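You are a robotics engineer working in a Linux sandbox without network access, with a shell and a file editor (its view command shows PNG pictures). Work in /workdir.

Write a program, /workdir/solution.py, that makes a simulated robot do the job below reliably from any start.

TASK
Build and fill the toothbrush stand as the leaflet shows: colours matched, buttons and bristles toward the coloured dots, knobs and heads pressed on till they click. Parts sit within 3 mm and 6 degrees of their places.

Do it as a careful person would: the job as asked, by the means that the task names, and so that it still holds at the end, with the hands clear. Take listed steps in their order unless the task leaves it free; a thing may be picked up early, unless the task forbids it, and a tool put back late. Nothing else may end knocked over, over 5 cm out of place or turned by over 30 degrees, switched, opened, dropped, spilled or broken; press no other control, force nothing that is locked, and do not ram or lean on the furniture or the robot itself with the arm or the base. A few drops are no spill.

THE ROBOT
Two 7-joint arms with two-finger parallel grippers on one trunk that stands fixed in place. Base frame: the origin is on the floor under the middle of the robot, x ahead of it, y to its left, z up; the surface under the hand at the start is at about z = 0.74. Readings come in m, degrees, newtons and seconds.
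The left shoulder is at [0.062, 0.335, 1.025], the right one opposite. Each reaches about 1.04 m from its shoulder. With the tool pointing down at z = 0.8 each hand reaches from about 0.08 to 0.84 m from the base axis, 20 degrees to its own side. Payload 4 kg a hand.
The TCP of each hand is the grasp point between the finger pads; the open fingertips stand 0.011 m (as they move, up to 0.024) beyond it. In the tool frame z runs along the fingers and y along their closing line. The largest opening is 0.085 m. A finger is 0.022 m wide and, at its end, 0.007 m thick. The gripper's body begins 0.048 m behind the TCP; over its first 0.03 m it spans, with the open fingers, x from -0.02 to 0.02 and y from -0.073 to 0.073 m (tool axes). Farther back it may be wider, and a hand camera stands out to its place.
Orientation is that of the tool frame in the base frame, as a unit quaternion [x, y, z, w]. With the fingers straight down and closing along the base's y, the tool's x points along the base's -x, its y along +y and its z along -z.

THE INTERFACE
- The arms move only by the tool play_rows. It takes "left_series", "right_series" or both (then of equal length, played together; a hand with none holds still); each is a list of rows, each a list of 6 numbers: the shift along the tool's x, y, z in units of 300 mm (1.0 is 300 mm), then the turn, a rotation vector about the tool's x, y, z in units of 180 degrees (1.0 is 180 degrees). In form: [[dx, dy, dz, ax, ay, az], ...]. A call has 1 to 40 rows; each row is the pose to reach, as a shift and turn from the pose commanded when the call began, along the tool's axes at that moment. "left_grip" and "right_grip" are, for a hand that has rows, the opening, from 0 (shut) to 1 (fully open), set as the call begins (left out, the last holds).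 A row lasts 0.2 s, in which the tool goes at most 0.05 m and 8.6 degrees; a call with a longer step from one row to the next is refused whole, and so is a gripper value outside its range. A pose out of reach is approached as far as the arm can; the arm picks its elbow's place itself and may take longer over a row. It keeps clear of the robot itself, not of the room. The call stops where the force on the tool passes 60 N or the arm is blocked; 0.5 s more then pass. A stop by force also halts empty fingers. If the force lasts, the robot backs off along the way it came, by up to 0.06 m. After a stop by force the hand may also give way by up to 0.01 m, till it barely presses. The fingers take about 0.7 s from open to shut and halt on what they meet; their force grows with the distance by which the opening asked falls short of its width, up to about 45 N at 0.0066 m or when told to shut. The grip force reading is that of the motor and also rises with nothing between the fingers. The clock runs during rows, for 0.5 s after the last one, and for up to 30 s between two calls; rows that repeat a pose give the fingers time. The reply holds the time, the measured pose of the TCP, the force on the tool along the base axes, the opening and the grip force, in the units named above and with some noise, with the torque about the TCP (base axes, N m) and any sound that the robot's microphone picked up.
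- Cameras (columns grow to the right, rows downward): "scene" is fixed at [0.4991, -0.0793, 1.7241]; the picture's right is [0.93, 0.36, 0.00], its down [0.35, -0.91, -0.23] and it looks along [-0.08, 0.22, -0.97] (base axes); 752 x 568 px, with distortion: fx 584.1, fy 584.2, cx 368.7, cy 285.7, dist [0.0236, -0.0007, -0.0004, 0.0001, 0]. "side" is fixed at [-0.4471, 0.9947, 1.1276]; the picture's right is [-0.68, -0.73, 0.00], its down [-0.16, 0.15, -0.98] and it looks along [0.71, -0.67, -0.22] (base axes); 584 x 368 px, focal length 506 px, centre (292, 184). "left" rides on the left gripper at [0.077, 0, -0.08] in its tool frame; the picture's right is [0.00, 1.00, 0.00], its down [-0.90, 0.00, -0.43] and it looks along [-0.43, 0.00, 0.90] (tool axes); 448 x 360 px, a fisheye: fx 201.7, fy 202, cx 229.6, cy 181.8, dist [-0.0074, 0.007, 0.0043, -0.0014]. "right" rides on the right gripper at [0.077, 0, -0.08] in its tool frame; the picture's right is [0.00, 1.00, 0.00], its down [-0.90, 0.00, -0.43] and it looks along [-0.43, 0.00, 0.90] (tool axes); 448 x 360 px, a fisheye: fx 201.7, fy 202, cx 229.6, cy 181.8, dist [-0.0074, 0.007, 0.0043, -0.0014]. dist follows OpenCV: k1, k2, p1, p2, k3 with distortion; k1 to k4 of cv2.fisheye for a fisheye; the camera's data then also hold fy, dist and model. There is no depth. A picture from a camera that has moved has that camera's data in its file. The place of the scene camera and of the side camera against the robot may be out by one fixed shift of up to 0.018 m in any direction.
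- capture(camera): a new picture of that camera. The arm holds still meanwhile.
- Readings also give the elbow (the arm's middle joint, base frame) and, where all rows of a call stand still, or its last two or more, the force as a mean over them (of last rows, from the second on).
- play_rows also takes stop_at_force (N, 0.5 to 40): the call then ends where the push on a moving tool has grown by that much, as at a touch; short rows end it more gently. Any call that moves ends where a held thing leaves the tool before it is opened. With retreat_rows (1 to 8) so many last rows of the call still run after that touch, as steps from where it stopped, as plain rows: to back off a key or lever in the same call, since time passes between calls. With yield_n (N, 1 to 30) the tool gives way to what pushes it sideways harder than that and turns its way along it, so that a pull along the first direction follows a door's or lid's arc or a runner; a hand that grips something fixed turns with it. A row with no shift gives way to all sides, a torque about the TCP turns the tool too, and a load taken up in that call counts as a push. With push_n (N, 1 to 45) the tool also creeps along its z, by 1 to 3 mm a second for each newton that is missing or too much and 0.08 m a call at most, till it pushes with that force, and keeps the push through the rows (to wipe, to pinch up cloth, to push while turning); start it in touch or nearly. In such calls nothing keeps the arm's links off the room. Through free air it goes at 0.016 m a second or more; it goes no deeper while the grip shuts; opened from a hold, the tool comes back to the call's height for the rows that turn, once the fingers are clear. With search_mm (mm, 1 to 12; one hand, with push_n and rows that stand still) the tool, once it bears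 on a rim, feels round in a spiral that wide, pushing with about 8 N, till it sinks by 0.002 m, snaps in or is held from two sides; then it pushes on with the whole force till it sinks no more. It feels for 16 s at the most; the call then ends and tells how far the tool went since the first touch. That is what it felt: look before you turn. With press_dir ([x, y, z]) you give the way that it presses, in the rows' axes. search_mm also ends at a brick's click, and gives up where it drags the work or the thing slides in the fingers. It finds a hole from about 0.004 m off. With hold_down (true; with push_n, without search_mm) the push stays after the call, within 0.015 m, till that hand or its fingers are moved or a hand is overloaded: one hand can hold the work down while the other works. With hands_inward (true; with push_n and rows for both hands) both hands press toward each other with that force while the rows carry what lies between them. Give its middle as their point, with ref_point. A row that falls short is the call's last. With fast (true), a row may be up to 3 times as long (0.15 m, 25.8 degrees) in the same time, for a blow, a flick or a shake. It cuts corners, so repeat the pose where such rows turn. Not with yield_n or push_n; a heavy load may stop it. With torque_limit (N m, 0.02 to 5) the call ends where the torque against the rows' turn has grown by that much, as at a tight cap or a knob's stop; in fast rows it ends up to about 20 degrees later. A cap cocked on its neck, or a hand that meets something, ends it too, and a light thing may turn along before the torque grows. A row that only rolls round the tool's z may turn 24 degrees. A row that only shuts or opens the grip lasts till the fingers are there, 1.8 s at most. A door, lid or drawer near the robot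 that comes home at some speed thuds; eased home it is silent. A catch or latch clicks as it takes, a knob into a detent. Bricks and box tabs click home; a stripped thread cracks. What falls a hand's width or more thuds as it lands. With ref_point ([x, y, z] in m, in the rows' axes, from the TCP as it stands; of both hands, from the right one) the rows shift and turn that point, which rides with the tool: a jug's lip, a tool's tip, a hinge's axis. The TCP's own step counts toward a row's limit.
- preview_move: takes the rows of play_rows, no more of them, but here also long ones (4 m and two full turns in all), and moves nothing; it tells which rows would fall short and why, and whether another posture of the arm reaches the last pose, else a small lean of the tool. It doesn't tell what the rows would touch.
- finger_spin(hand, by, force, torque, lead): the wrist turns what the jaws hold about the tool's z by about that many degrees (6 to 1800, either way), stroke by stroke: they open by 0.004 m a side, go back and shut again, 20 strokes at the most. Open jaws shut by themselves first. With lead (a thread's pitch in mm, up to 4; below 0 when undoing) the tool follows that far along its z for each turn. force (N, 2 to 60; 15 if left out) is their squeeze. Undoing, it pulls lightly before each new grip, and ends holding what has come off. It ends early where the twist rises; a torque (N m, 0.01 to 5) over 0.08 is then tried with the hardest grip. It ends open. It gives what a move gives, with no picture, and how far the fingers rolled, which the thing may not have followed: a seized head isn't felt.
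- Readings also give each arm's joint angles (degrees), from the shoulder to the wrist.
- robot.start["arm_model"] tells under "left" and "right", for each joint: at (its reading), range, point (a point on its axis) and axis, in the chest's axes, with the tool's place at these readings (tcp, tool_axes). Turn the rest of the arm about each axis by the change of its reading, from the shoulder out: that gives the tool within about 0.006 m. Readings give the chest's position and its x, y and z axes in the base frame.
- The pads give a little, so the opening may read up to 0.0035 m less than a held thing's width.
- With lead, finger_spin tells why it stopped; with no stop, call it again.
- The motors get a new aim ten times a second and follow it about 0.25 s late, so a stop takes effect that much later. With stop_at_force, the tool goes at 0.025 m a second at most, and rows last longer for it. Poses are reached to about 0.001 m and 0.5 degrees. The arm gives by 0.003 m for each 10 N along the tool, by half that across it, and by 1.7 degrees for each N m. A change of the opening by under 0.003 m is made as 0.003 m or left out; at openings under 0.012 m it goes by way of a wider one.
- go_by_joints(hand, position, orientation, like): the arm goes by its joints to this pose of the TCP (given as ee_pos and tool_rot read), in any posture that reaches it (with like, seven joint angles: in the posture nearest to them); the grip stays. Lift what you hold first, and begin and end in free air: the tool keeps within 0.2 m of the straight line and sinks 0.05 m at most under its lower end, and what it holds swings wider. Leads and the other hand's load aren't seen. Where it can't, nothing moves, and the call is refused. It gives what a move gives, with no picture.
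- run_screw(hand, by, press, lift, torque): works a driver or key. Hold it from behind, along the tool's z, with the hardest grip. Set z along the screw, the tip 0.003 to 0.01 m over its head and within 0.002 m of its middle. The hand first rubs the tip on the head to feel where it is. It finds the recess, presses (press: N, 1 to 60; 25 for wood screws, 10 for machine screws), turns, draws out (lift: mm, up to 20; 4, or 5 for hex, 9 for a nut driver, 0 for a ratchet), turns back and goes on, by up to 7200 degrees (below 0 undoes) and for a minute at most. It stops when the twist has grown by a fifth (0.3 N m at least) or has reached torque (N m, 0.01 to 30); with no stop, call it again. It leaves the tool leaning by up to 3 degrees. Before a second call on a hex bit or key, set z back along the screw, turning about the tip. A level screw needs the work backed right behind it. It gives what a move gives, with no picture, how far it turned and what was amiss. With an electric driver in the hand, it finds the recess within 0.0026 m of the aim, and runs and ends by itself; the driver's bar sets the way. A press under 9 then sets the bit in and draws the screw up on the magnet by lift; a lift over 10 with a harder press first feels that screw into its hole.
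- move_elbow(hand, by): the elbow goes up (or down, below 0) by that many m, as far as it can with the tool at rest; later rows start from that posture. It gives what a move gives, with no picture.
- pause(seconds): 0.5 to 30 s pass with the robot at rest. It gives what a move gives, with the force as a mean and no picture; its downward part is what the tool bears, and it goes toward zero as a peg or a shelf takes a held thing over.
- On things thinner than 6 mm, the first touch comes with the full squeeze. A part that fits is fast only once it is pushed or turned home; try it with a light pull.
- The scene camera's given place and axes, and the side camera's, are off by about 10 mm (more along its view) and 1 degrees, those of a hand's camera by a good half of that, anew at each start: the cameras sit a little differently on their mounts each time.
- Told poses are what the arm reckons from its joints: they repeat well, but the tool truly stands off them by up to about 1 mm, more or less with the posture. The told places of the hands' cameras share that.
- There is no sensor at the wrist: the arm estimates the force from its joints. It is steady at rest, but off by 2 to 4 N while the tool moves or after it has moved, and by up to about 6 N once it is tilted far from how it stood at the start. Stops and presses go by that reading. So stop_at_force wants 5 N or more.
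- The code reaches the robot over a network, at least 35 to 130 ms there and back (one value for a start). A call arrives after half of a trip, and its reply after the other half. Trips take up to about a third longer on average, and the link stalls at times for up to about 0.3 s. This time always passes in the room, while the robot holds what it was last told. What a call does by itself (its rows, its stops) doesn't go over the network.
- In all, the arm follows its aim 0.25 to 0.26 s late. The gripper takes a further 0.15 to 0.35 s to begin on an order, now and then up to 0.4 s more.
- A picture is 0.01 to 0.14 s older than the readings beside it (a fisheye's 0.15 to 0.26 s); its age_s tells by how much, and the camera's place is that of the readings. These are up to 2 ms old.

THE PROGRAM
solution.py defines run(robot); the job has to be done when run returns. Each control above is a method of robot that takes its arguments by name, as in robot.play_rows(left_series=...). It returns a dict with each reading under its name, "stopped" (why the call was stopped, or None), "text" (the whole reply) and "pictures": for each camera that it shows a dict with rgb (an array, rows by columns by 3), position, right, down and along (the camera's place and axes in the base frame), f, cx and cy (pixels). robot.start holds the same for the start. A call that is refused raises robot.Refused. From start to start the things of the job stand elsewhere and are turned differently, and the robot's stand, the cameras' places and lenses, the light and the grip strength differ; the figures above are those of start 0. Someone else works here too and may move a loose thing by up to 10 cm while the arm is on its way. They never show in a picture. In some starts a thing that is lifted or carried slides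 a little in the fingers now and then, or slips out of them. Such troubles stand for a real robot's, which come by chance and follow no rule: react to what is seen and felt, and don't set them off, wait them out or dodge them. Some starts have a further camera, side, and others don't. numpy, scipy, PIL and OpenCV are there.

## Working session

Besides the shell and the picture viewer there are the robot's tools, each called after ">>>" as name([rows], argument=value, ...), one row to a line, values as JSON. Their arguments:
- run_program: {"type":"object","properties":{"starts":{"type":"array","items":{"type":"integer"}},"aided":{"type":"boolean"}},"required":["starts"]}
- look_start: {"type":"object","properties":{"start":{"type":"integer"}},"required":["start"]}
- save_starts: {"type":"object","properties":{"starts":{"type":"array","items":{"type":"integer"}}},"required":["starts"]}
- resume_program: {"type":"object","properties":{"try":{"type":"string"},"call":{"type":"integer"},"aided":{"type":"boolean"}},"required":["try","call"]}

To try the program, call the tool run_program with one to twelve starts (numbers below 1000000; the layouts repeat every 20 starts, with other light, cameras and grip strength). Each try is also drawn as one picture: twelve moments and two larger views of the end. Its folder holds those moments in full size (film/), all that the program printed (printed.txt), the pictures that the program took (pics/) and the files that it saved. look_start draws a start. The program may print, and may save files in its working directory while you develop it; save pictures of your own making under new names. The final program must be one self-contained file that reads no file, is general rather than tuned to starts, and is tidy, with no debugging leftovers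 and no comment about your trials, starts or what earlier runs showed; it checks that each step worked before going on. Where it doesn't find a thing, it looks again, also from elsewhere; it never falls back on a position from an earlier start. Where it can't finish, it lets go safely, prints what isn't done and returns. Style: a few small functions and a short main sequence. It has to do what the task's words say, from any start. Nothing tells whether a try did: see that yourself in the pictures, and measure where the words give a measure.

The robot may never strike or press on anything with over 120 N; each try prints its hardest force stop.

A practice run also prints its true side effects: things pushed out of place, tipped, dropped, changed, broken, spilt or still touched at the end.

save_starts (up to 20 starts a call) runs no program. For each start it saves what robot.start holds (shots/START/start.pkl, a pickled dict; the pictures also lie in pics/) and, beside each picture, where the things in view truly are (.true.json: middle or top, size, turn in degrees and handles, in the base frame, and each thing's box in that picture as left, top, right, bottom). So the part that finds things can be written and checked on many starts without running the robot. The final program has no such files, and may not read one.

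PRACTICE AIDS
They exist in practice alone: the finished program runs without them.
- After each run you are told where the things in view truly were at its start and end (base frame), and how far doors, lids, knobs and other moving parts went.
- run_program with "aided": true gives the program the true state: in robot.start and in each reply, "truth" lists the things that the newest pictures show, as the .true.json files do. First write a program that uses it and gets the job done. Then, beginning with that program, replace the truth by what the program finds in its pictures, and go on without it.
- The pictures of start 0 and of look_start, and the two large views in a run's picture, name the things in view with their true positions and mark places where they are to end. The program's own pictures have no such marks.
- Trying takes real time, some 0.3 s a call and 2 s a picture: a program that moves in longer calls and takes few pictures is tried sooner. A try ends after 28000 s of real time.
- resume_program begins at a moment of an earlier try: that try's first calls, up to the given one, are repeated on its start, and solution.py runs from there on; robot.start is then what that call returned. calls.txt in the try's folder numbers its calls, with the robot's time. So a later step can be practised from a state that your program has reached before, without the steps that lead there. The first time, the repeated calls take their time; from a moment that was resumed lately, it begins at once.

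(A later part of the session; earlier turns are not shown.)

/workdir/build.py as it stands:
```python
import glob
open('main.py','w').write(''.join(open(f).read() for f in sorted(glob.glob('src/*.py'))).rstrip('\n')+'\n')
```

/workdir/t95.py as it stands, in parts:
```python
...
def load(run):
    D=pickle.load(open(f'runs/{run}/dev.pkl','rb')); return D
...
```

```bash
cd /workdir && cat t98.py; python - <<'E'
import pickle
for r in pickle.load(open('t100.pkl','rb')): print(r[0],r[1],r[2])
E
./lg 038_start92 560 660 | head -60; ./lg 030_start47 300 400 | head -60
```

```text
import sys,pickle,cv2,numpy as np
D=pickle.load(open(f'runs/{sys.argv[1]}/dev.pkl','rb')); ims=[]
for k in map(int,sys.argv[2:]):
    im=np.ascontiguousarray(D['views'][k][1]['rgb'][...,::-1]); cv2.putText(im,str(k),(5,20),0,.7,(0,255,255),2); ims.append(im)
while len(ims)%3: ims.append(0*ims[0])
cv2.imwrite('v/a.png',np.vstack([np.hstack(ims[k:k+3]) for k in range(0,len(ims),3)]))
052_start94 [101, 102, 103, 104] beaker
052_start94 [113, 114, 115, 116] beaker
052_start94 [133, 134, 135, 136] beaker
052_start94 [145, 146, 147, 148] beaker
052_start94 [161, 162, 163, 164] beaker
052_start94 [165, 166, 167, 168] beaker
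038_start92 [112, 113, 114, 115] blue handle
030_start47 [62, 63, 64] red handle
 562 953 view 106 left
 565 958 view 107 left
 568 964 view 108 left
 568 964 search blue handle None
 570 966 l play {'left_grip': 1.0} [ 526.6 342.4 1059.9] F [-1.6 -1.1 1.2] w84.8 g0 q3467 [ 22. 77. 82. -90.] 
 573 970 view 109 left
 576 975 view 110 left
 579 980 view 111 left
 579 980 search blue handle None
 579 980 PRINT blue handle: DROP
 580 981 l play {'left_grip': 1.0} [504.6 201.8 939.5] F [-0.4 -0.4 1.9] w84.8 g0 q3467 [-41. 91. 65. 105.] 
 582 986 l go_b [ 379.4 400. 1100.7] F [-0.8 -0.6 0.8] w84.8 g0 q3467 [ -3. 94. 84. 123.] 
 584 987 l play {'left_grip': 1.0} [ 379.8 399.7 1100.5] F [-0.6 -1. 0.5] w84.8 g0 q3467 [ -3. 94. 84. 122.] 
 587 991 view 112 left
 590 995 view 113 left
 593 998 view 114 left
 596 1000 view 115 left
 596 1000 fit fallen blue handle.fallen_outline [112, 113, 114, 115] sup 0.74 d [ 1. 1.5 -3.1] [-0. -2.7 -1. ] -> [685.2 -78.8 756.4] -22.0
 596 1000 fit fallen blue handle.fallen_outline [112, 113, 114, 115] sup 0.72 d [ 8.2 -5.7 -11.9] [ 0. -3.3 2.3] -> [558.4 -34.6 755.1] 166.2
 596 1000 fit standing blue handle.body [114, 113, 112] sup 0.49 d [ 1. 1.1 -2.3] [-0. 0. -0.] -> [623.9 -39.2 741.7] -0.0
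 596 1000 fit standing blue handle.outline [114, 113, 112] sup 0.49 d [ 0.6 -0.7 -0.9] [ 0. 0. -0.1] -> [624.8 -39.4 740.8] 43.9
 596 1000 fit standing blue handle.outline [114, 113, 112] sup 0.48 d [-0. -0.5 -0.4] [-0. 0. -0.1] -> [625.1 -39.7 740.4] 43.8
 596 1000 fit standing blue handle.body [114, 113, 112] sup 0.35 d [0.8 0. 1.5] [ 0. -0. -0.] -> [583.6 -24.3 745.4] -0.0
 596 1000 fit standing blue handle.outline [114, 113, 112] sup 0.34 d [ 1.3 -0.8 0.3] [0. 0. 0.4] -> [585.2 -24.1 745.7] 40.4
 596 1000 fit standing blue handle.outline [114, 113, 112] sup 0.36 d [ 0.7 0. -0.5] [-0. 0. 0.9] -> [585.7 -23.6 745.2] 41.3
 596 1000 fit standing blue handle.body [114, 115, 113] sup 0.33 d [ 1.5 -1.5 -6.8] [-0. 0. 0.] -> [495.7 56. 833.1] 0.0
 596 1000 fit standing blue handle.outline [114, 115, 113] sup 0.37 d [-0. -1.4 -1.1] [ 0. -0. 0.4] -> [496.5 54.9 832. ] 40.4
 596 1000 fit standing blue handle.outline [114, 115, 113] sup 0.34 d [ 0.3 -1.2 -1.1] [0. 0. 0.3] -> [497.5 54.2 830.9] 40.7
 596 1000 fit standing blue handle.body [114, 113, 112] sup 0.41 d [ 0.9 -1.7 -0.5] [ 0. -0. -0.] -> [611.8 -34. 743.4] -0.0
 596 1000 fit standing blue handle.outline [114, 113, 112] sup 0.42 d [ 0.2 -0.8 0.8] [ 0. -0. -0.3] -> [612.4 -34.5 744.2] 39.7
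 596 1000 fit standing blue handle.outline [114, 113, 112] sup 0.39 d [ 1. -1. -0.8] [0. 0. 1.3] -> [613.8 -34.8 743.4] 33.0
 596 1000 search blue handle None
 598 1007 l go_b [ 380.2 399.8 1100.4] F [1.1 1.2 1.4] w84.8 g0 q3467 [ -1. 94. 84. 122.] 
 600 1009 r play {'right_grip': 1.0} [ 380. -399.9 1100. ] F [-1.4 0.6 -2.2] w84.8 g0 q3467 [ 4. 95. 83. 123.] 
 603 1013 view 116 right
 606 1017 view 117 right
 609 1019 view 118 right
 612 1023 view 119 right
 612 1023 fit fallen blue handle.fallen_outline [116, 117, 118, 119] sup 0.67 d [ 0.9 -0.9 -3.5] [-0. -4.2 2.3] -> [684.4 -81.3 755.1] -3.1
 612 1023 fit fallen blue handle.fallen_outline [116, 117, 118, 119] sup 0.54 d [ 0.2 0.4 -4.1] [ 0. 0.1 -0.4] -> [569.1 -39.9 752.6] 162.8
 612 1023 fit fallen blue handle.fallen_outline [116, 117, 118, 119] sup 0.55 d [-1. 0.4 -3.8] [0. 0.2 0.5] -> [569. -40.2 753.1] 162.4
 612 1023 fit fallen blue handle.fallen_outline [116, 117, 118, 119] sup 0.66 d [-1.9 1.4 -2.2] [0. 2.1 2. ] -> [546.9 -33.3 751.9] -15.4
 612 1023 fit fallen blue handle.fallen_outline [116, 117, 118, 119] sup 0.67 d [-2.1 0.4 -1.3] [0. 3.3 1.1] -> [546.7 -34.4 753.2] -12.4
 612 1023 search blue handle None
 614 1028 r play {'right_grip': 1.0} [ 576.5 -350.9 1080.6] F [-0.4 1.8 -1.1] w84.8 g0 q3467 [ -6. 68. 82. 156.] 
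 617 1032 view 120 right
 620 1036 view 121 right
 623 1039 view 122 right
 626 1043 view 123 right
 626 1043 fit fallen blue handle.fallen_outline [120, 121, 122, 123] sup 0.75 d [ 2.8 -0.8 -2.5] [ 0. -2.9 0.1] -> [684.2 -78. 752.3] 161.3
 626 1043 fit fallen blue handle.fallen_outline [120, 121, 122, 123] sup 0.63 d [ 2.3 2.3 -5.9] [ 0. 2.8 -2.1] -> [569.8 -38.2 774.5] 159.9
 626 1043 fit fallen blue handle.fallen_outline [120, 121, 122, 123] sup 0.66 d [-1.6 0.5 -2.5] [ 0. -3.3 -1. ] -> [560.7 -36.3 759.4] 152.1
 626 1043 fit fallen blue handle.fallen_outline [120, 121, 122, 123] sup 0.66 d [-1.1 1.4 -3.3] [ 0. -3.2 -0.8] -> [560.8 -36.2 759.9] 165.4
 626 1043 fit fallen blue handle.fallen_outline [120, 121, 122, 123] sup 0.49 d [ 0.3 -0.4 -2.5] [ 8.9 -1. 22. ] -> [568.8 -38.4 760.6] -174.5
 626 1043 fit standing blue handle.body [122, 123, 120] sup 0.32 d [ 1.6 0. -4.5] [ 0. -0. -0.] -> [517.8 -12.5 835.3] -0.0
 626 1043 fit standing blue handle.outline [122, 123, 120] sup 0.34 d [-0.1 0.6 -0.5] [-0. 0. -0.5] -> [518. -13.1 834.8] -168.5
 626 1043 fit standing blue handle.outline [122, 123, 120] sup 0.35 d [-0.3 0.8 -0.7] [-0. 0. 0.6] -> [518.4 -13.8 834.2] -167.9
 626 1043 fit standing blue handle.body [122, 123, 120] sup 0.30 d [ 2.4 -1.3 -2.5] [ 0. -0. -0.] -> [507.6 -8.8 837.3] -0.0
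 626 1043 fit standing blue handle.outline [122, 123, 120] sup 0.28 d [-0.9 0.9 -4.3] [ 0. -0. 0.7] -> [508.7 -9.4 833. ] -163.3
 626 1043 fit standing blue handle.outline [122, 123, 120] sup 0.31 d [-0.8 1. -1.6] [ 0. -0. 1.7] -> [509.8 -10.2 831.3] -161.7
 302 496 l play {'left_grip': 0.0} [552.4 -29.4 903.9] F [-0.2 1.9 2.5] w0.0 g38 q3467 [ -2. 60. 73. -36.] 
 303 498 l play {'stop_at_force': 7} [553.3 -29.5 886.5] F [ 1.6 -0.1 2.2] w0.0 g38 q3467 [ -1. 62. 70. -36.] ['stopped in row 11 (left hand): TOUCH']
 303 498 gap 14.8
 304 499 l play {'stop_at_force': 40} [551.2 -28.7 886.2] F [ 1.7 -0.7 13.9] w0.0 g37 q3467 [ -1. 62. 69. -36.] 
 305 500 l play {'stop_at_force': 40} [551.7 -28.8 886. ] F [ 3.5 -2.1 17.3] w0.0 g36 q3467 [ -1. 62. 69. -36.] 
 306 501 l play {'stop_at_force': 40} [551.8 -28.6 885.2] F [ 4.4 -1.4 22.8] w0.0 g37 q3467 [ -1. 62. 69. -36.] ['heard: snap']
 307 502 l play {'stop_at_force': 40} [551.7 -28.7 885.5] F [1.1 0.2 3.4] w0.0 g37 q3467 [ -1. 62. 69. -36.] 
 308 504 l play {'left_grip': 0.518} [551.6 -29.2 884.4] F [ 0.7 -1.2 1.7] w44.0 g0 q3467 [ -1. 62. 69. -36.] 
 311 506 view 59 left
 311 506 fit follow_base marks.<lambda> [59] sup 0.80 d [-0.2 0.4 -0.2] [-0. 0. 0.1] -> [516.4 99.1 758.4] -0.1
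 311 506 fit inspect knob.outline [59] sup 0.85 d [0.4 0.5 0. ] [-0. -0. -0.] -> [552.6 -28.4 840.5] -0.1
 311 506 ===== red handle [599.7 304.3 744.7][25.4 0. -0. ]
 311 506 plan red handle left grip [65. 0.] key 40 0 turn 0 tilt 0 > False
 314 513 l play {'left_grip': 0.447} [599.9 304.5 948.1] F [ 1.3 -1.1 3.4] w38.0 g0 q3467 [-30. 74. 72. 98.] 
 316 514 view 60 left
 316 514 fit standing red handle.body [60] sup 0.38 d [ 1. -1.3 -0. ] [ 0. -0. 0.] -> [594.6 295. 744.7] 0.0
 316 514 fit standing red handle.outline [60] sup 0.49 d [ 0.7 0. -0. ] [ 0. 0. 15.3] -> [595.3 294.9 744.7] 11.3
 316 514 fit standing red handle.outline [60] sup 0.49 d [-0.4 -0.3 -0. ] [ -0. -0. -16.3] -> [595.8 295. 744.6] 131.0
 316 514 fit standing red handle.body [60] sup 0.81 d [1.5 2.2 0. ] [ 0. 0. -0.] -> [599.2 304.4 744.7] -0.0
 316 514 fit standing red handle.outline [60] sup 0.84 d [ 0.1 -0. 0. ] [0. 0. 1.8] -> [599.2 304.5 744.7] 29.8
 316 514 fit standing red handle.outline [60] sup 0.84 d [-0.1 -0. 0. ] [0. 0. 3.9] -> [599.2 304.4 744.7] 29.7
 316 514 fit standing red handle.body [60] sup 0.62 d [-0.6 0.6 0. ] [-0. 0. 0.] -> [601.1 308.9 744.7] 0.0
 316 514 fit standing red handle.outline [60] sup 0.60 d [0. 0. 0.] [ 0. -0. 0.8] -> [601. 308.9 744.7] 148.8
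 316 514 fit standing red handle.outline [60] sup 0.62 d [-0. -0. 0.] [0. 0. 0.7] -> [601.1 308.9 744.7] 149.5
 316 514 fit standing red handle.body [60] sup 0.83 d [-0.4 0.3 0. ] [ 0. -0. -0.] -> [599.2 304.4 744.7] 25.4
 316 514 fit standing red handle.outline [60] sup 0.85 d [0. 0. 0.] [ 0. -0. 0.5] -> [599.2 304.4 744.7] 29.9
 316 514 fit standing red handle.outline [60] sup 0.84 d [-0.1 -0.1 0. ] [0. 0. 3.5] -> [599.1 304.3 744.7] 29.4
 316 514 plan red handle left grip [70. -0.] key 40 0 turn 0 tilt 0 > False
 318 517 l play {'left_grip': 0.447} [598.8 303.9 948.1] F [ 2.3 0.5 -0.1] w38.0 g0 q3467 [-28. 74. 72. 94.] 
 320 522 l play {'stop_at_force': 7} [598.8 304.4 866.3] F [1.6 0.7 2.1] w38.0 g0 q3467 [-27. 81. 60. 92.] 
 320 522 gap -0.4
 322 523 view 61 left
 322 523 fit take red handle.outline [61] sup 0.90 d [ 0. -0.2 0. ] [-0. 0. 0.5] -> [599.2 304.2 744.7] 30.2
 323 524 l play {'left_grip': 0.0} [599. 304.4 866.8] F [1.3 0.6 2.2] w25.6 g47 q3467 [-27. 81. 60. 92.] 
 324 526 TROUBLE in put it slipped out of the fingers
 326 528 l play {'left_grip': 1.0} [ 599.2 303.9 1060.3] F [0.4 0.1 2. ] w85.2 g0 q3467 [-29. 59. 90. 97.] 
 329 531 view 62 left
 332 536 view 63 left
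 335 542 view 64 left
 335 542 fit standing red handle.body [62, 64, 63] sup 0.22 d [-3.4 0.4 -1.9] [-0. -0. 0.] -> [673.9 306.7 742.5] 0.0
 335 542 fit standing red handle.outline [62, 64, 63] sup 0.24 d [-0.1 -0.2 -0.1] [ 0. -0. -2.4] -> [673.8 307. 742.4] -130.4
 335 542 fit standing red handle.outline [62, 64, 63] sup 0.24 d [-0.2 0.1 -0.2] [ 0. -0. -2.] -> [674. 307.1 742.1] -132.4
 335 542 fit fallen red handle.fallen_outline [62, 63, 64] sup 0.85 d [-4.9 1. -0.3] [ 0. -0. -2.5] -> [627.4 304.4 752.7] 2.5
 335 542 fit fallen red handle.fallen_outline [62, 63, 64] sup 0.84 d [ 3. 1. -0.4] [ 0. -0. -2.6] -> [627.4 304.5 752.6] 1.5
 335 542 fit fallen red handle.fallen_outline [62, 63, 64] sup 0.45 d [ 0.1 -0.8 -0.5] [ 0. 0. -0.4] -> [758.1 306.6 752.6] 171.9
 335 542 fit fallen red handle.fallen_outline [62, 63, 64] sup 0.59 d [ 1.6 4.3 -1.1] [-0. -0. -1.1] -> [759.7 311.5 752. ] -11.3
 335 542 fit fallen red handle.fallen_outline [62, 63, 64] sup 0.68 d [-0.7 1.1 -0.5] [-0. 0. -2.1] -> [765.5 310.9 752.6] -177.0
 335 542 fit fallen red handle.fallen_outline [62, 63, 64] sup 0.64 d [ 2. -2.8 -0.2] [-0. 0. 0.8] -> [760.3 308.6 752.8] -178.8
 335 542 fit fallen red handle.fallen_outline [62, 63, 64] sup 0.68 d [-1.7 -2.6 0.4] [-0. 0. 0.8] -> [772.6 308.9 753.4] -178.9
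 335 542 fit fallen red handle.fallen_outline [62, 63, 64] sup 0.56 d [-4.5 -0.2 -0.9] [ 0. -0. 2.5] -> [627.8 317.1 752.2] 13.8
 335 542 search red handle [627.4 304.4 752.7][ 2.5 90. 0. ]
 335 542 PRINT red handle: it slipped out of the fingers
 336 543 l play {'left_grip': 1.0} [ 567. 409.4 1059.4] F [ 2.3 -1. 2.3] w85.2 g0 q3467 [ 18. 67. 86. -92.] 
 338 555 l go_b [ 380.1 399.8 1100.3] F [ 2.1 -0.2 2.4] w85.2 g0 q3467 [ -4. 94. 84. 122.] 
 338 555 TROUBLE in approach no hand can take it to its place
 338 555 plan red handle left grip [182. 5.] key -180 95 turn 0 tilt 90 > (90, array([367., 376., 753.]))
 338 555 plan red handle left grip [182. 5.] key -180 95 turn 0 tilt 90 > (90, array([367., 256., 753.]))
 338 555 plan red handle right grip [-130. 45.] key 0 -45 turn -90 tilt 90 > (0, array([320., 200., 740.]))
 338 555 plan red handle left grip [182. 5.] key -180 95 turn 0 tilt 90 > (90, array([367., 256., 753.]))
 340 562 l play {'left_grip': 0.447} [677.8 306.3 947.5] F [1.7 0.9 3.1] w38.0 g0 q3467 [16. 62. 71. 2.] 
```

```bash
cd /workdir && python t98.py 038_start92 112 113 114 115 120 121 && grep -n "blue" runs/038_start92/*.txt | grep -v "fit " | tail -10
```

```text
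runs/038_start92/log.txt:1167: 737 1271   plan blue handle right grip [-349.    0.] key -40 0 turn 0 tilt 0 > False
runs/038_start92/log.txt:1188: 743 1284   plan blue handle right grip [-303.    0.] key -40 0 turn 0 tilt 0 > False
runs/038_start92/log.txt:1204: 747 1290   plan blue handle right grip [-297.   -8.] key -40 -8 turn 0 tilt 0 > False
runs/038_start92/log.txt:1673:1024 1778 ===== blue handle [503.2  78.3 752.3][1.3 0.5 0.3]
runs/038_start92/log.txt:1674:1024 1778   plan blue handle left grip [41.  8.] key 40 8 turn 0 tilt 0 > False
runs/038_start92/log.txt:1684:1028 1782   plan blue handle left grip [42.  8.] key 40 8 turn 0 tilt 0 > False
runs/038_start92/log.txt:2880:1467 2699 ===== blue head [ 554.4 -250.4  749.4][-14.2   0.   -0. ]
runs/038_start92/log.txt:2881:1467 2699   plan blue head right grip [-14.   0.] key 0 0 turn 0 tilt 0 > False
runs/038_start92/log.txt:2894:1471 2706   plan blue head right grip [-14.   0.] key 0 0 turn 0 tilt 0 > False
runs/038_start92/printed.txt:1:cpu 630 clock 3957 placed 16 | red handle@331:DROP [573 192 753]/90 [573 192 754]/90 slid setdown [360 341 752]/90 slid setdown [365 334 752]/90 setdown [367 337 752]/90 setdown [368 335 752]/90 [367 335 752]/90 | blue handle@557:DROP None [684 -78 752]/90 [686 -80 754]/90 [686 -80 753]/90 setdown [366 -375 751]/90 [366 -375 752]/90 slid setdown [320 -442 739]/0 [319 -442 739]/0 | purple handle@783:DROP None [550 321 761]/90 [548 319 760]/90 None [552 330 759]/90 [550 320 761]/90 None it is not  | red handle@962:slid setdown [320 442 740]/0 [319 442 740]/0 [550 321 761]/90 None [552 328 760]/90 [549 319 760]/90 None [548 320 757]/90 | purple handle@1164:it is not  FAILED purple handle | red head@1184:DROP [482 -228 745]/90 [487 -227 747]/90 DROP [616 -206 737]/0 [615 -206 740]/0 |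 tube@1270:setdown | red head@1288:DROP None nopush [482 -227 747]/90 [487 -227 746]/90 | green head@1352:DROP [526 -281 745]/90 [528 -280 744]/90 nopush [530 -280 746]/90 [529 -280 743]/90 nopush [529 -280 747]/90 [529 -279 743]/90 nopush [531 -283 748]/90 [529 -280 744]/90 nopush [524 -274 747]/0 [528 -280 745]/90 nopush [482 -278 741]/0 [484 -224 746]/90 nopush [482 -277 742]/0 [484 -224 746]/90 nopush [485 -224 746]/90 [484 -224 746]/90 nopush [484 -224 744]/90 [483 -224 747]/90 nopush None [484 -224 746]/90 the fingers missed it [530 -279 746]/90 setdown [457 -459 745]/90 [457 -460 746]/90 setdown [353 -235 747]/90 [353 -235 749]/90 setdown [321 443 741]/0 FAILED red head | beaker@1832:DROP [427 352 764]/90 [427 351 764]/90
```

View /workdir/v/a.png

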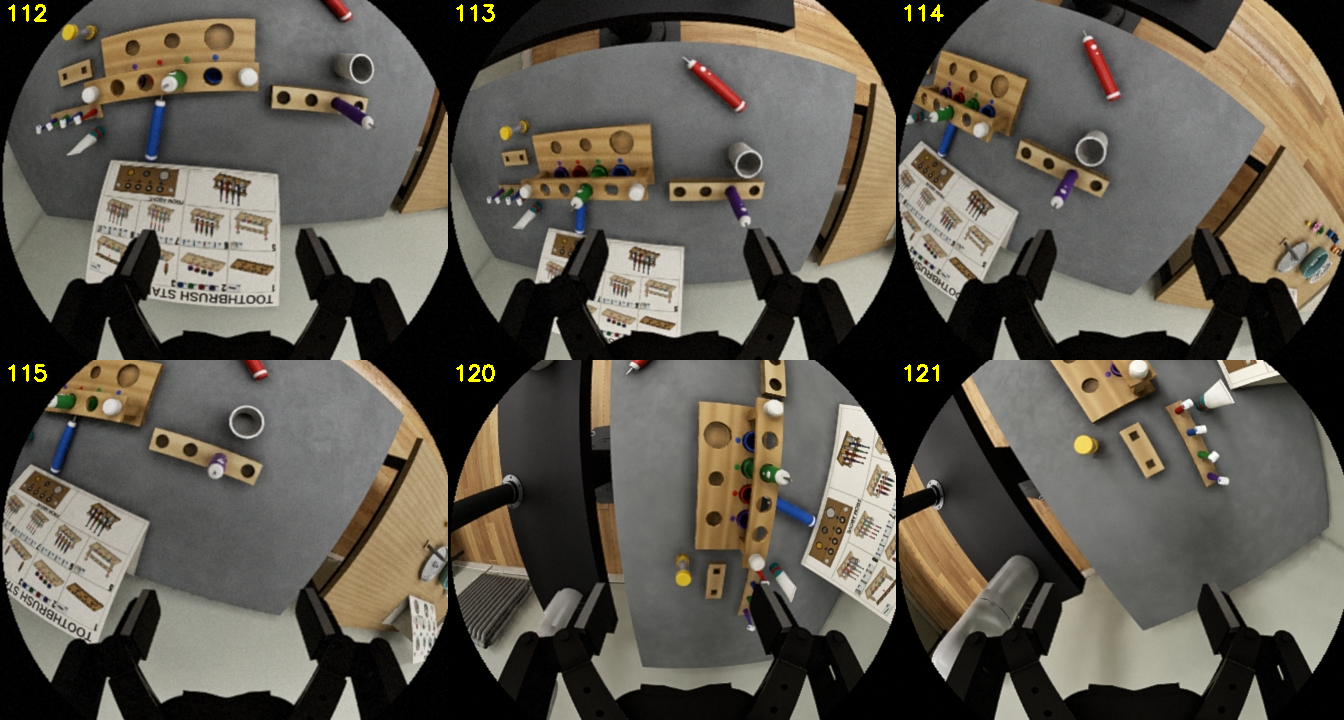

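```bash
cd /workdir && python build.py && awk 'length>120' main.py | wc -l && wc -l main.py && head -30 solution.py && cp -r src src_ctx15_start
```

```text
0
1558 main.py
import sys; sys.path.insert(0,'/workdir')
from dev import run
```

>>> run_program(starts=[159,94,92,143,181,182])

```text
start 159: the program ran to its end; ended at 2310 s after 1403 calls; force stops 0; side effects: none; picture: runs/053_start159/film.png
truly, at the start (base frame, m): square post middle [0.405, -0.059, 0.796], turned -90.0 degrees; square post middle [0.405, -0.121, 0.796], turned -90.0 degrees; brush rail middle [0.271, 0.109, 0.745], turned -82.0 degrees; blue drip cup middle [0.299, 0.619, 0.751], turned 140.0 degrees; blue toothbrush handle middle [0.5, 0.413, 0.824], turned -78.0 degrees; green drip cup middle [0.569, 0.35, 0.751], turned 2.0 degrees; green toothbrush handle middle [0.5, 0.529, 0.824], turned -115.0 degrees; red drip cup middle [0.562, 0.239, 0.751], turned 147.0 degrees; red toothbrush handle middle [0.5, 0.355, 0.824], turned -60.0 degrees; purple drip cup middle [0.283, 0.349, 0.751], turned 1.0 degrees; purple toothbrush handle middle [0.5, 0.471, 0.824], turned -98.0 degrees; rinsing beaker middle [0.539, 0.62, 0.776], turned 128.0 degrees; mint toothpaste middle [0.561, -0.01, 0.795], turned 165.0 degrees; sand timer middle [0.559, 0.052, 0.78], turned 40.0 degrees; post knob middle [0.568, -0.084, 0.75], turned -54.0 degrees; post knob middle [0.309, -0.177, 0.75], turned 169.0 degrees
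truly, at the end (base frame, m): square post middle [0.454, 0.278, 0.8], turned -90.0 degrees; square post middle [0.454, 0.022, 0.8], turned 90.0 degrees; brush rail middle [0.454, 0.15, 0.835], turned -90.0 degrees; blue drip cup middle [0.454, 0.228, 0.759], turned 140.0 degrees; blue toothbrush handle middle [0.453, 0.229, 0.831], turned -90.0 degrees; green drip cup middle [0.453, 0.176, 0.759], turned -38.0 degrees; green toothbrush handle middle [0.453, 0.176, 0.831], turned -89.0 degrees; red drip cup middle [0.454, 0.124, 0.759], turned 148.0 degrees; red toothbrush handle middle [0.454, 0.124, 0.831], turned -90.0 degrees; purple drip cup middle [0.454, 0.072, 0.759], turned -73.0 degrees; purple toothbrush handle middle [0.454, 0.073, 0.831], turned -90.0 degrees; rinsing beaker middle [0.387, 0.235, 0.784], turned 128.0 degrees; mint toothpaste middle [0.386, 0.149, 0.803], turned -91.0 degrees; sand timer middle [0.387, 0.07, 0.788], turned 129.0 degrees; post knob middle [0.454, 0.278, 0.851], turned -71.0 degrees; post knob middle [0.454, 0.022, 0.851], turned 169.0 degrees
cpu 228 clock 2310 placed 20 elbow 110 swings 0 | green cup@123:it slipped out of the [537 270 761]/180 setdown [368 447 757]/90 [369 447 758]/90 setdown [550 249 757]/90 [550 227 758]/90 setdown [361 441 761]/180 [361 442 761]/180 16pecks setdown [567 245 761]/180 setdown [328 445 756]/90 [329 447 758]/90 slid setdown [399 -251 758]/90 [400 -251 758]/90 slid setdown [560 -348 757]/90 [560 -349 758]/90 setdown [359 -361 760]/180 [359 -361 761]/180 slid setdown [396 -232 758]/90 [395 -232 758]/90 it slipped out of the [559 -315 761]/180 [560 -316 761]/180 [560 -315 760]/180 slid setdown [379 -215 758]/90 [394 -233 758]/90 setdown [359 -361 739]/0 [359 -361 740]/0 it is not between the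 | post@907:it slipped out of the [412 -96 753]/0 [413 -96 754]/0

start 94: the program ran to its end; ended at 1025 s after 667 calls; force stops 0; side effects: none; picture: runs/053_start94/film.png
truly, at the start (base frame, m): square post middle [0.455, -0.209, 0.796], turned -90.0 degrees; square post middle [0.455, -0.271, 0.796], turned -90.0 degrees; brush rail middle [0.292, 0.039, 0.745], turned 99.0 degrees; blue drip cup middle [0.393, 0.245, 0.751], turned 25.0 degrees; blue toothbrush handle middle [0.55, 0.263, 0.824], turned -78.0 degrees; green drip cup middle [0.734, 0.311, 0.751], turned 99.0 degrees; green toothbrush handle middle [0.55, 0.379, 0.824], turned -115.0 degrees; red drip cup middle [0.287, 0.305, 0.751], turned 24.0 degrees; red toothbrush handle middle [0.55, 0.205, 0.824], turned -60.0 degrees; purple drip cup middle [0.584, 0.075, 0.751], turned -116.0 degrees; purple toothbrush handle middle [0.55, 0.321, 0.824], turned -98.0 degrees; rinsing beaker middle [0.419, 0.387, 0.776], turned 99.0 degrees; mint toothpaste middle [0.639, -0.217, 0.795], turned -169.0 degrees; sand timer middle [0.286, -0.32, 0.78], turned -162.0 degrees; post knob middle [0.661, -0.35, 0.75], turned -104.0 degrees; post knob middle [0.473, -0.451, 0.75], turned -60.0 degrees
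truly, at the end (base frame, m): square post middle [0.504, 0.128, 0.8], turned 0.0 degrees; square post middle [0.504, -0.128, 0.8], turned -90.0 degrees; brush rail middle [0.504, 0.0, 0.835], turned 90.0 degrees; blue drip cup middle [0.504, 0.079, 0.759], turned -19.0 degrees; blue toothbrush handle middle [0.504, 0.079, 0.831], turned -90.0 degrees; green drip cup middle [0.504, 0.026, 0.759], turned 39.0 degrees; green toothbrush handle middle [0.504, 0.025, 0.831], turned -90.0 degrees; red drip cup middle [0.504, -0.025, 0.759], turned 24.0 degrees; red toothbrush handle middle [0.504, -0.025, 0.831], turned -90.0 degrees; purple drip cup middle [0.504, -0.079, 0.759], turned -158.0 degrees; purple toothbrush handle middle [0.504, -0.079, 0.831], turned -90.0 degrees; rinsing beaker middle [0.437, 0.084, 0.784], turned -155.0 degrees; mint toothpaste middle [0.437, 0.001, 0.803], turned -90.0 degrees; sand timer middle [0.437, -0.08, 0.788], turned -13.0 degrees; post knob middle [0.504, 0.128, 0.851], turned -106.0 degrees; post knob middle [0.504, -0.128, 0.851], turned -60.0 degrees
cpu 71 clock 1025 placed 20 elbow 230 swings 0 | red handle@346:slid | beaker@613:slid

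start 92: the program ran to its end; ended at 953 s after 621 calls; force stops 0; side effects: none; picture: runs/053_start92/film.png
truly, at the start (base frame, m): square post middle [0.455, -0.209, 0.796], turned -90.0 degrees; square post middle [0.455, -0.271, 0.796], turned -90.0 degrees; brush rail middle [0.284, -0.04, 0.745], turned 95.0 degrees; blue drip cup middle [0.632, 0.13, 0.751], turned -101.0 degrees; blue toothbrush handle middle [0.55, 0.263, 0.824], turned -78.0 degrees; green drip cup middle [0.77, 0.36, 0.751], turned -162.0 degrees; green toothbrush handle middle [0.55, 0.379, 0.824], turned -115.0 degrees; red drip cup middle [0.344, 0.217, 0.751], turned 16.0 degrees; red toothbrush handle middle [0.55, 0.205, 0.824], turned -60.0 degrees; purple drip cup middle [0.604, 0.046, 0.751], turned 26.0 degrees; purple toothbrush handle middle [0.55, 0.321, 0.824], turned -98.0 degrees; rinsing beaker middle [0.467, 0.338, 0.776], turned 47.0 degrees; mint toothpaste middle [0.609, -0.209, 0.795], turned 93.0 degrees; sand timer middle [0.376, -0.184, 0.78], turned -2.0 degrees; post knob middle [0.415, -0.412, 0.75], turned 26.0 degrees; post knob middle [0.351, -0.259, 0.75], turned -16.0 degrees
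truly, at the end (base frame, m): square post middle [0.504, 0.128, 0.8], turned 180.0 degrees; square post middle [0.504, -0.128, 0.8], turned -90.0 degrees; brush rail middle [0.504, 0.0, 0.835], turned 90.0 degrees; blue drip cup middle [0.504, 0.078, 0.759], turned -101.0 degrees; blue toothbrush handle middle [0.505, 0.078, 0.831], turned -90.0 degrees; green drip cup middle [0.504, 0.026, 0.759], turned 123.0 degrees; green toothbrush handle middle [0.504, 0.027, 0.831], turned -90.0 degrees; red drip cup middle [0.504, -0.026, 0.759], turned 16.0 degrees; red toothbrush handle middle [0.504, -0.027, 0.831], turned -92.0 degrees; purple drip cup middle [0.504, -0.077, 0.759], turned 26.0 degrees; purple toothbrush handle middle [0.504, -0.077, 0.831], turned -90.0 degrees; rinsing beaker middle [0.437, 0.084, 0.784], turned 137.0 degrees; mint toothpaste middle [0.437, 0.0, 0.803], turned -90.0 degrees; sand timer middle [0.436, -0.079, 0.788], turned -2.0 degrees; post knob middle [0.504, -0.128, 0.851], turned 26.0 degrees; post knob middle [0.504, 0.128, 0.851], turned 119.0 degrees
cpu 66 clock 953 placed 20 elbow 277 swings 0

start 143: the program ran to its end; ended at 916 s after 598 calls; force stops 0; side effects: none; picture: runs/053_start143/film.png
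truly, at the start (base frame, m): square post middle [0.405, -0.159, 0.796], turned -90.0 degrees; square post middle [0.405, -0.221, 0.796], turned -90.0 degrees; brush rail middle [0.287, 0.044, 0.745], turned -89.0 degrees; blue drip cup middle [0.296, 0.443, 0.751], turned 79.0 degrees; blue toothbrush handle middle [0.5, 0.313, 0.824], turned -78.0 degrees; green drip cup middle [0.546, 0.132, 0.751], turned 154.0 degrees; green toothbrush handle middle [0.5, 0.429, 0.824], turned -115.0 degrees; red drip cup middle [0.404, 0.357, 0.751], turned 127.0 degrees; red toothbrush handle middle [0.5, 0.255, 0.824], turned -60.0 degrees; purple drip cup middle [0.581, 0.377, 0.751], turned 58.0 degrees; purple toothbrush handle middle [0.5, 0.371, 0.824], turned -98.0 degrees; rinsing beaker middle [0.246, 0.249, 0.776], turned -166.0 degrees; mint toothpaste middle [0.594, -0.308, 0.795], turned 125.0 degrees; sand timer middle [0.641, -0.198, 0.78], turned -15.0 degrees; post knob middle [0.418, -0.36, 0.75], turned 111.0 degrees; post knob middle [0.351, -0.285, 0.75], turned -131.0 degrees
truly, at the end (base frame, m): square post middle [0.454, 0.178, 0.8], turned 180.0 degrees; square post middle [0.454, -0.078, 0.8], turned 180.0 degrees; brush rail middle [0.454, 0.05, 0.835], turned -90.0 degrees; blue drip cup middle [0.455, 0.128, 0.759], turned 93.0 degrees; blue toothbrush handle middle [0.455, 0.129, 0.831], turned -92.0 degrees; green drip cup middle [0.453, 0.076, 0.759], turned 154.0 degrees; green toothbrush handle middle [0.454, 0.076, 0.831], turned -91.0 degrees; red drip cup middle [0.453, 0.024, 0.759], turned 127.0 degrees; red toothbrush handle middle [0.454, 0.023, 0.831], turned -90.0 degrees; purple drip cup middle [0.454, -0.028, 0.759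], turned -1.0 degrees; purple toothbrush handle middle [0.454, -0.029, 0.831], turned -91.0 degrees; rinsing beaker middle [0.388, 0.135, 0.784], turned 44.0 degrees; mint toothpaste middle [0.386, 0.05, 0.803], turned -90.0 degrees; sand timer middle [0.387, -0.029, 0.788], turned 44.0 degrees; post knob middle [0.454, -0.078, 0.851], turned 111.0 degrees; post knob middle [0.454, 0.178, 0.851], turned 172.0 degrees
cpu 73 clock 916 placed 20 elbow 181 swings 0

start 181: the program ran to its end; ended at 954 s after 610 calls; force stops 0; side effects: none; picture: runs/053_start181/film.png
truly, at the start (base frame, m): square post middle [0.455, -0.259, 0.796], turned -90.0 degrees; square post middle [0.455, -0.321, 0.796], turned -90.0 degrees; brush rail middle [0.317, -0.118, 0.745], turned -78.0 degrees; blue drip cup middle [0.427, 0.289, 0.751], turned -17.0 degrees; blue toothbrush handle middle [0.55, 0.213, 0.824], turned -78.0 degrees; green drip cup middle [0.332, 0.108, 0.751], turned -94.0 degrees; green toothbrush handle middle [0.55, 0.329, 0.824], turned -115.0 degrees; red drip cup middle [0.709, 0.215, 0.751], turned -106.0 degrees; red toothbrush handle middle [0.55, 0.155, 0.824], turned -60.0 degrees; purple drip cup middle [0.28, 0.263, 0.751], turned 3.0 degrees; purple toothbrush handle middle [0.55, 0.271, 0.824], turned -98.0 degrees; rinsing beaker middle [0.645, 0.026, 0.776], turned 64.0 degrees; mint toothpaste middle [0.433, -0.381, 0.795], turned -49.0 degrees; sand timer middle [0.64, -0.15, 0.78], turned -82.0 degrees; post knob middle [0.525, -0.45, 0.75], turned -173.0 degrees; post knob middle [0.283, -0.317, 0.75], turned 129.0 degrees
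truly, at the end (base frame, m): square post middle [0.504, 0.078, 0.8], turned -90.0 degrees; square post middle [0.503, -0.178, 0.8], turned -180.0 degrees; brush rail middle [0.503, -0.05, 0.835], turned -90.0 degrees; blue drip cup middle [0.503, 0.028, 0.759], turned -18.0 degrees; blue toothbrush handle middle [0.503, 0.028, 0.831], turned -90.0 degrees; green drip cup middle [0.504, -0.024, 0.759], turned -110.0 degrees; green toothbrush handle middle [0.504, -0.025, 0.831], turned -90.0 degrees; red drip cup middle [0.503, -0.075, 0.759], turned -112.0 degrees; red toothbrush handle middle [0.503, -0.076, 0.831], turned -89.0 degrees; purple drip cup middle [0.503, -0.128, 0.759], turned 108.0 degrees; purple toothbrush handle middle [0.502, -0.128, 0.831], turned -92.0 degrees; rinsing beaker middle [0.437, 0.035, 0.784], turned -8.0 degrees; mint toothpaste middle [0.436, -0.049, 0.803], turned -90.0 degrees; sand timer middle [0.437, -0.129, 0.788], turned -38.0 degrees; post knob middle [0.503, -0.178, 0.851], turned -173.0 degrees; post knob middle [0.504, 0.078, 0.851], turned 84.0 degrees
cpu 71 clock 954 placed 20 elbow 288 swings 0

start 182: the program ran to its end; ended at 965 s after 639 calls; force stops 0; side effects: none; picture: runs/053_start182/film.png
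truly, at the start (base frame, m): square post middle [0.405, -0.159, 0.796], turned -90.0 degrees; square post middle [0.405, -0.221, 0.796], turned -90.0 degrees; brush rail middle [0.261, 0.049, 0.745], turned -79.0 degrees; blue drip cup middle [0.424, 0.482, 0.751], turned -10.0 degrees; blue toothbrush handle middle [0.5, 0.313, 0.824], turned -78.0 degrees; green drip cup middle [0.42, 0.365, 0.751], turned -179.0 degrees; green toothbrush handle middle [0.5, 0.429, 0.824], turned -115.0 degrees; red drip cup middle [0.231, 0.372, 0.751], turned 56.0 degrees; red toothbrush handle middle [0.5, 0.255, 0.824], turned -60.0 degrees; purple drip cup middle [0.401, 0.263, 0.751], turned 34.0 degrees; purple toothbrush handle middle [0.5, 0.371, 0.824], turned -98.0 degrees; rinsing beaker middle [0.58, 0.296, 0.776], turned 55.0 degrees; mint toothpaste middle [0.581, -0.093, 0.795], turned -81.0 degrees; sand timer middle [0.458, -0.263, 0.78], turned 136.0 degrees; post knob middle [0.276, -0.179, 0.75], turned 24.0 degrees; post knob middle [0.553, -0.003, 0.75], turned 11.0 degrees
truly, at the end (base frame, m): square post middle [0.454, 0.178, 0.8], turned -180.0 degrees; square post middle [0.454, -0.078, 0.8], turned -90.0 degrees; brush rail middle [0.454, 0.05, 0.835], turned -90.0 degrees; blue drip cup middle [0.454, 0.128, 0.759], turned -40.0 degrees; blue toothbrush handle middle [0.454, 0.129, 0.831], turned -90.0 degrees; green drip cup middle [0.454, 0.075, 0.759], turned 135.0 degrees; green toothbrush handle middle [0.454, 0.075, 0.831], turned -90.0 degrees; red drip cup middle [0.453, 0.024, 0.759], turned 56.0 degrees; red toothbrush handle middle [0.453, 0.023, 0.831], turned -90.0 degrees; purple drip cup middle [0.454, -0.028, 0.759], turned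 20.0 degrees; purple toothbrush handle middle [0.454, -0.027, 0.831], turned -90.0 degrees; rinsing beaker middle [0.387, 0.135, 0.784], turned 39.0 degrees; mint toothpaste middle [0.386, 0.05, 0.803], turned -91.0 degrees; sand timer middle [0.386, -0.03, 0.788], turned -148.0 degrees; post knob middle [0.454, -0.078, 0.851], turned 19.0 degrees; post knob middle [0.454, 0.178, 0.851], turned 11.0 degrees
cpu 75 clock 965 placed 20 elbow 227 swings 0
```

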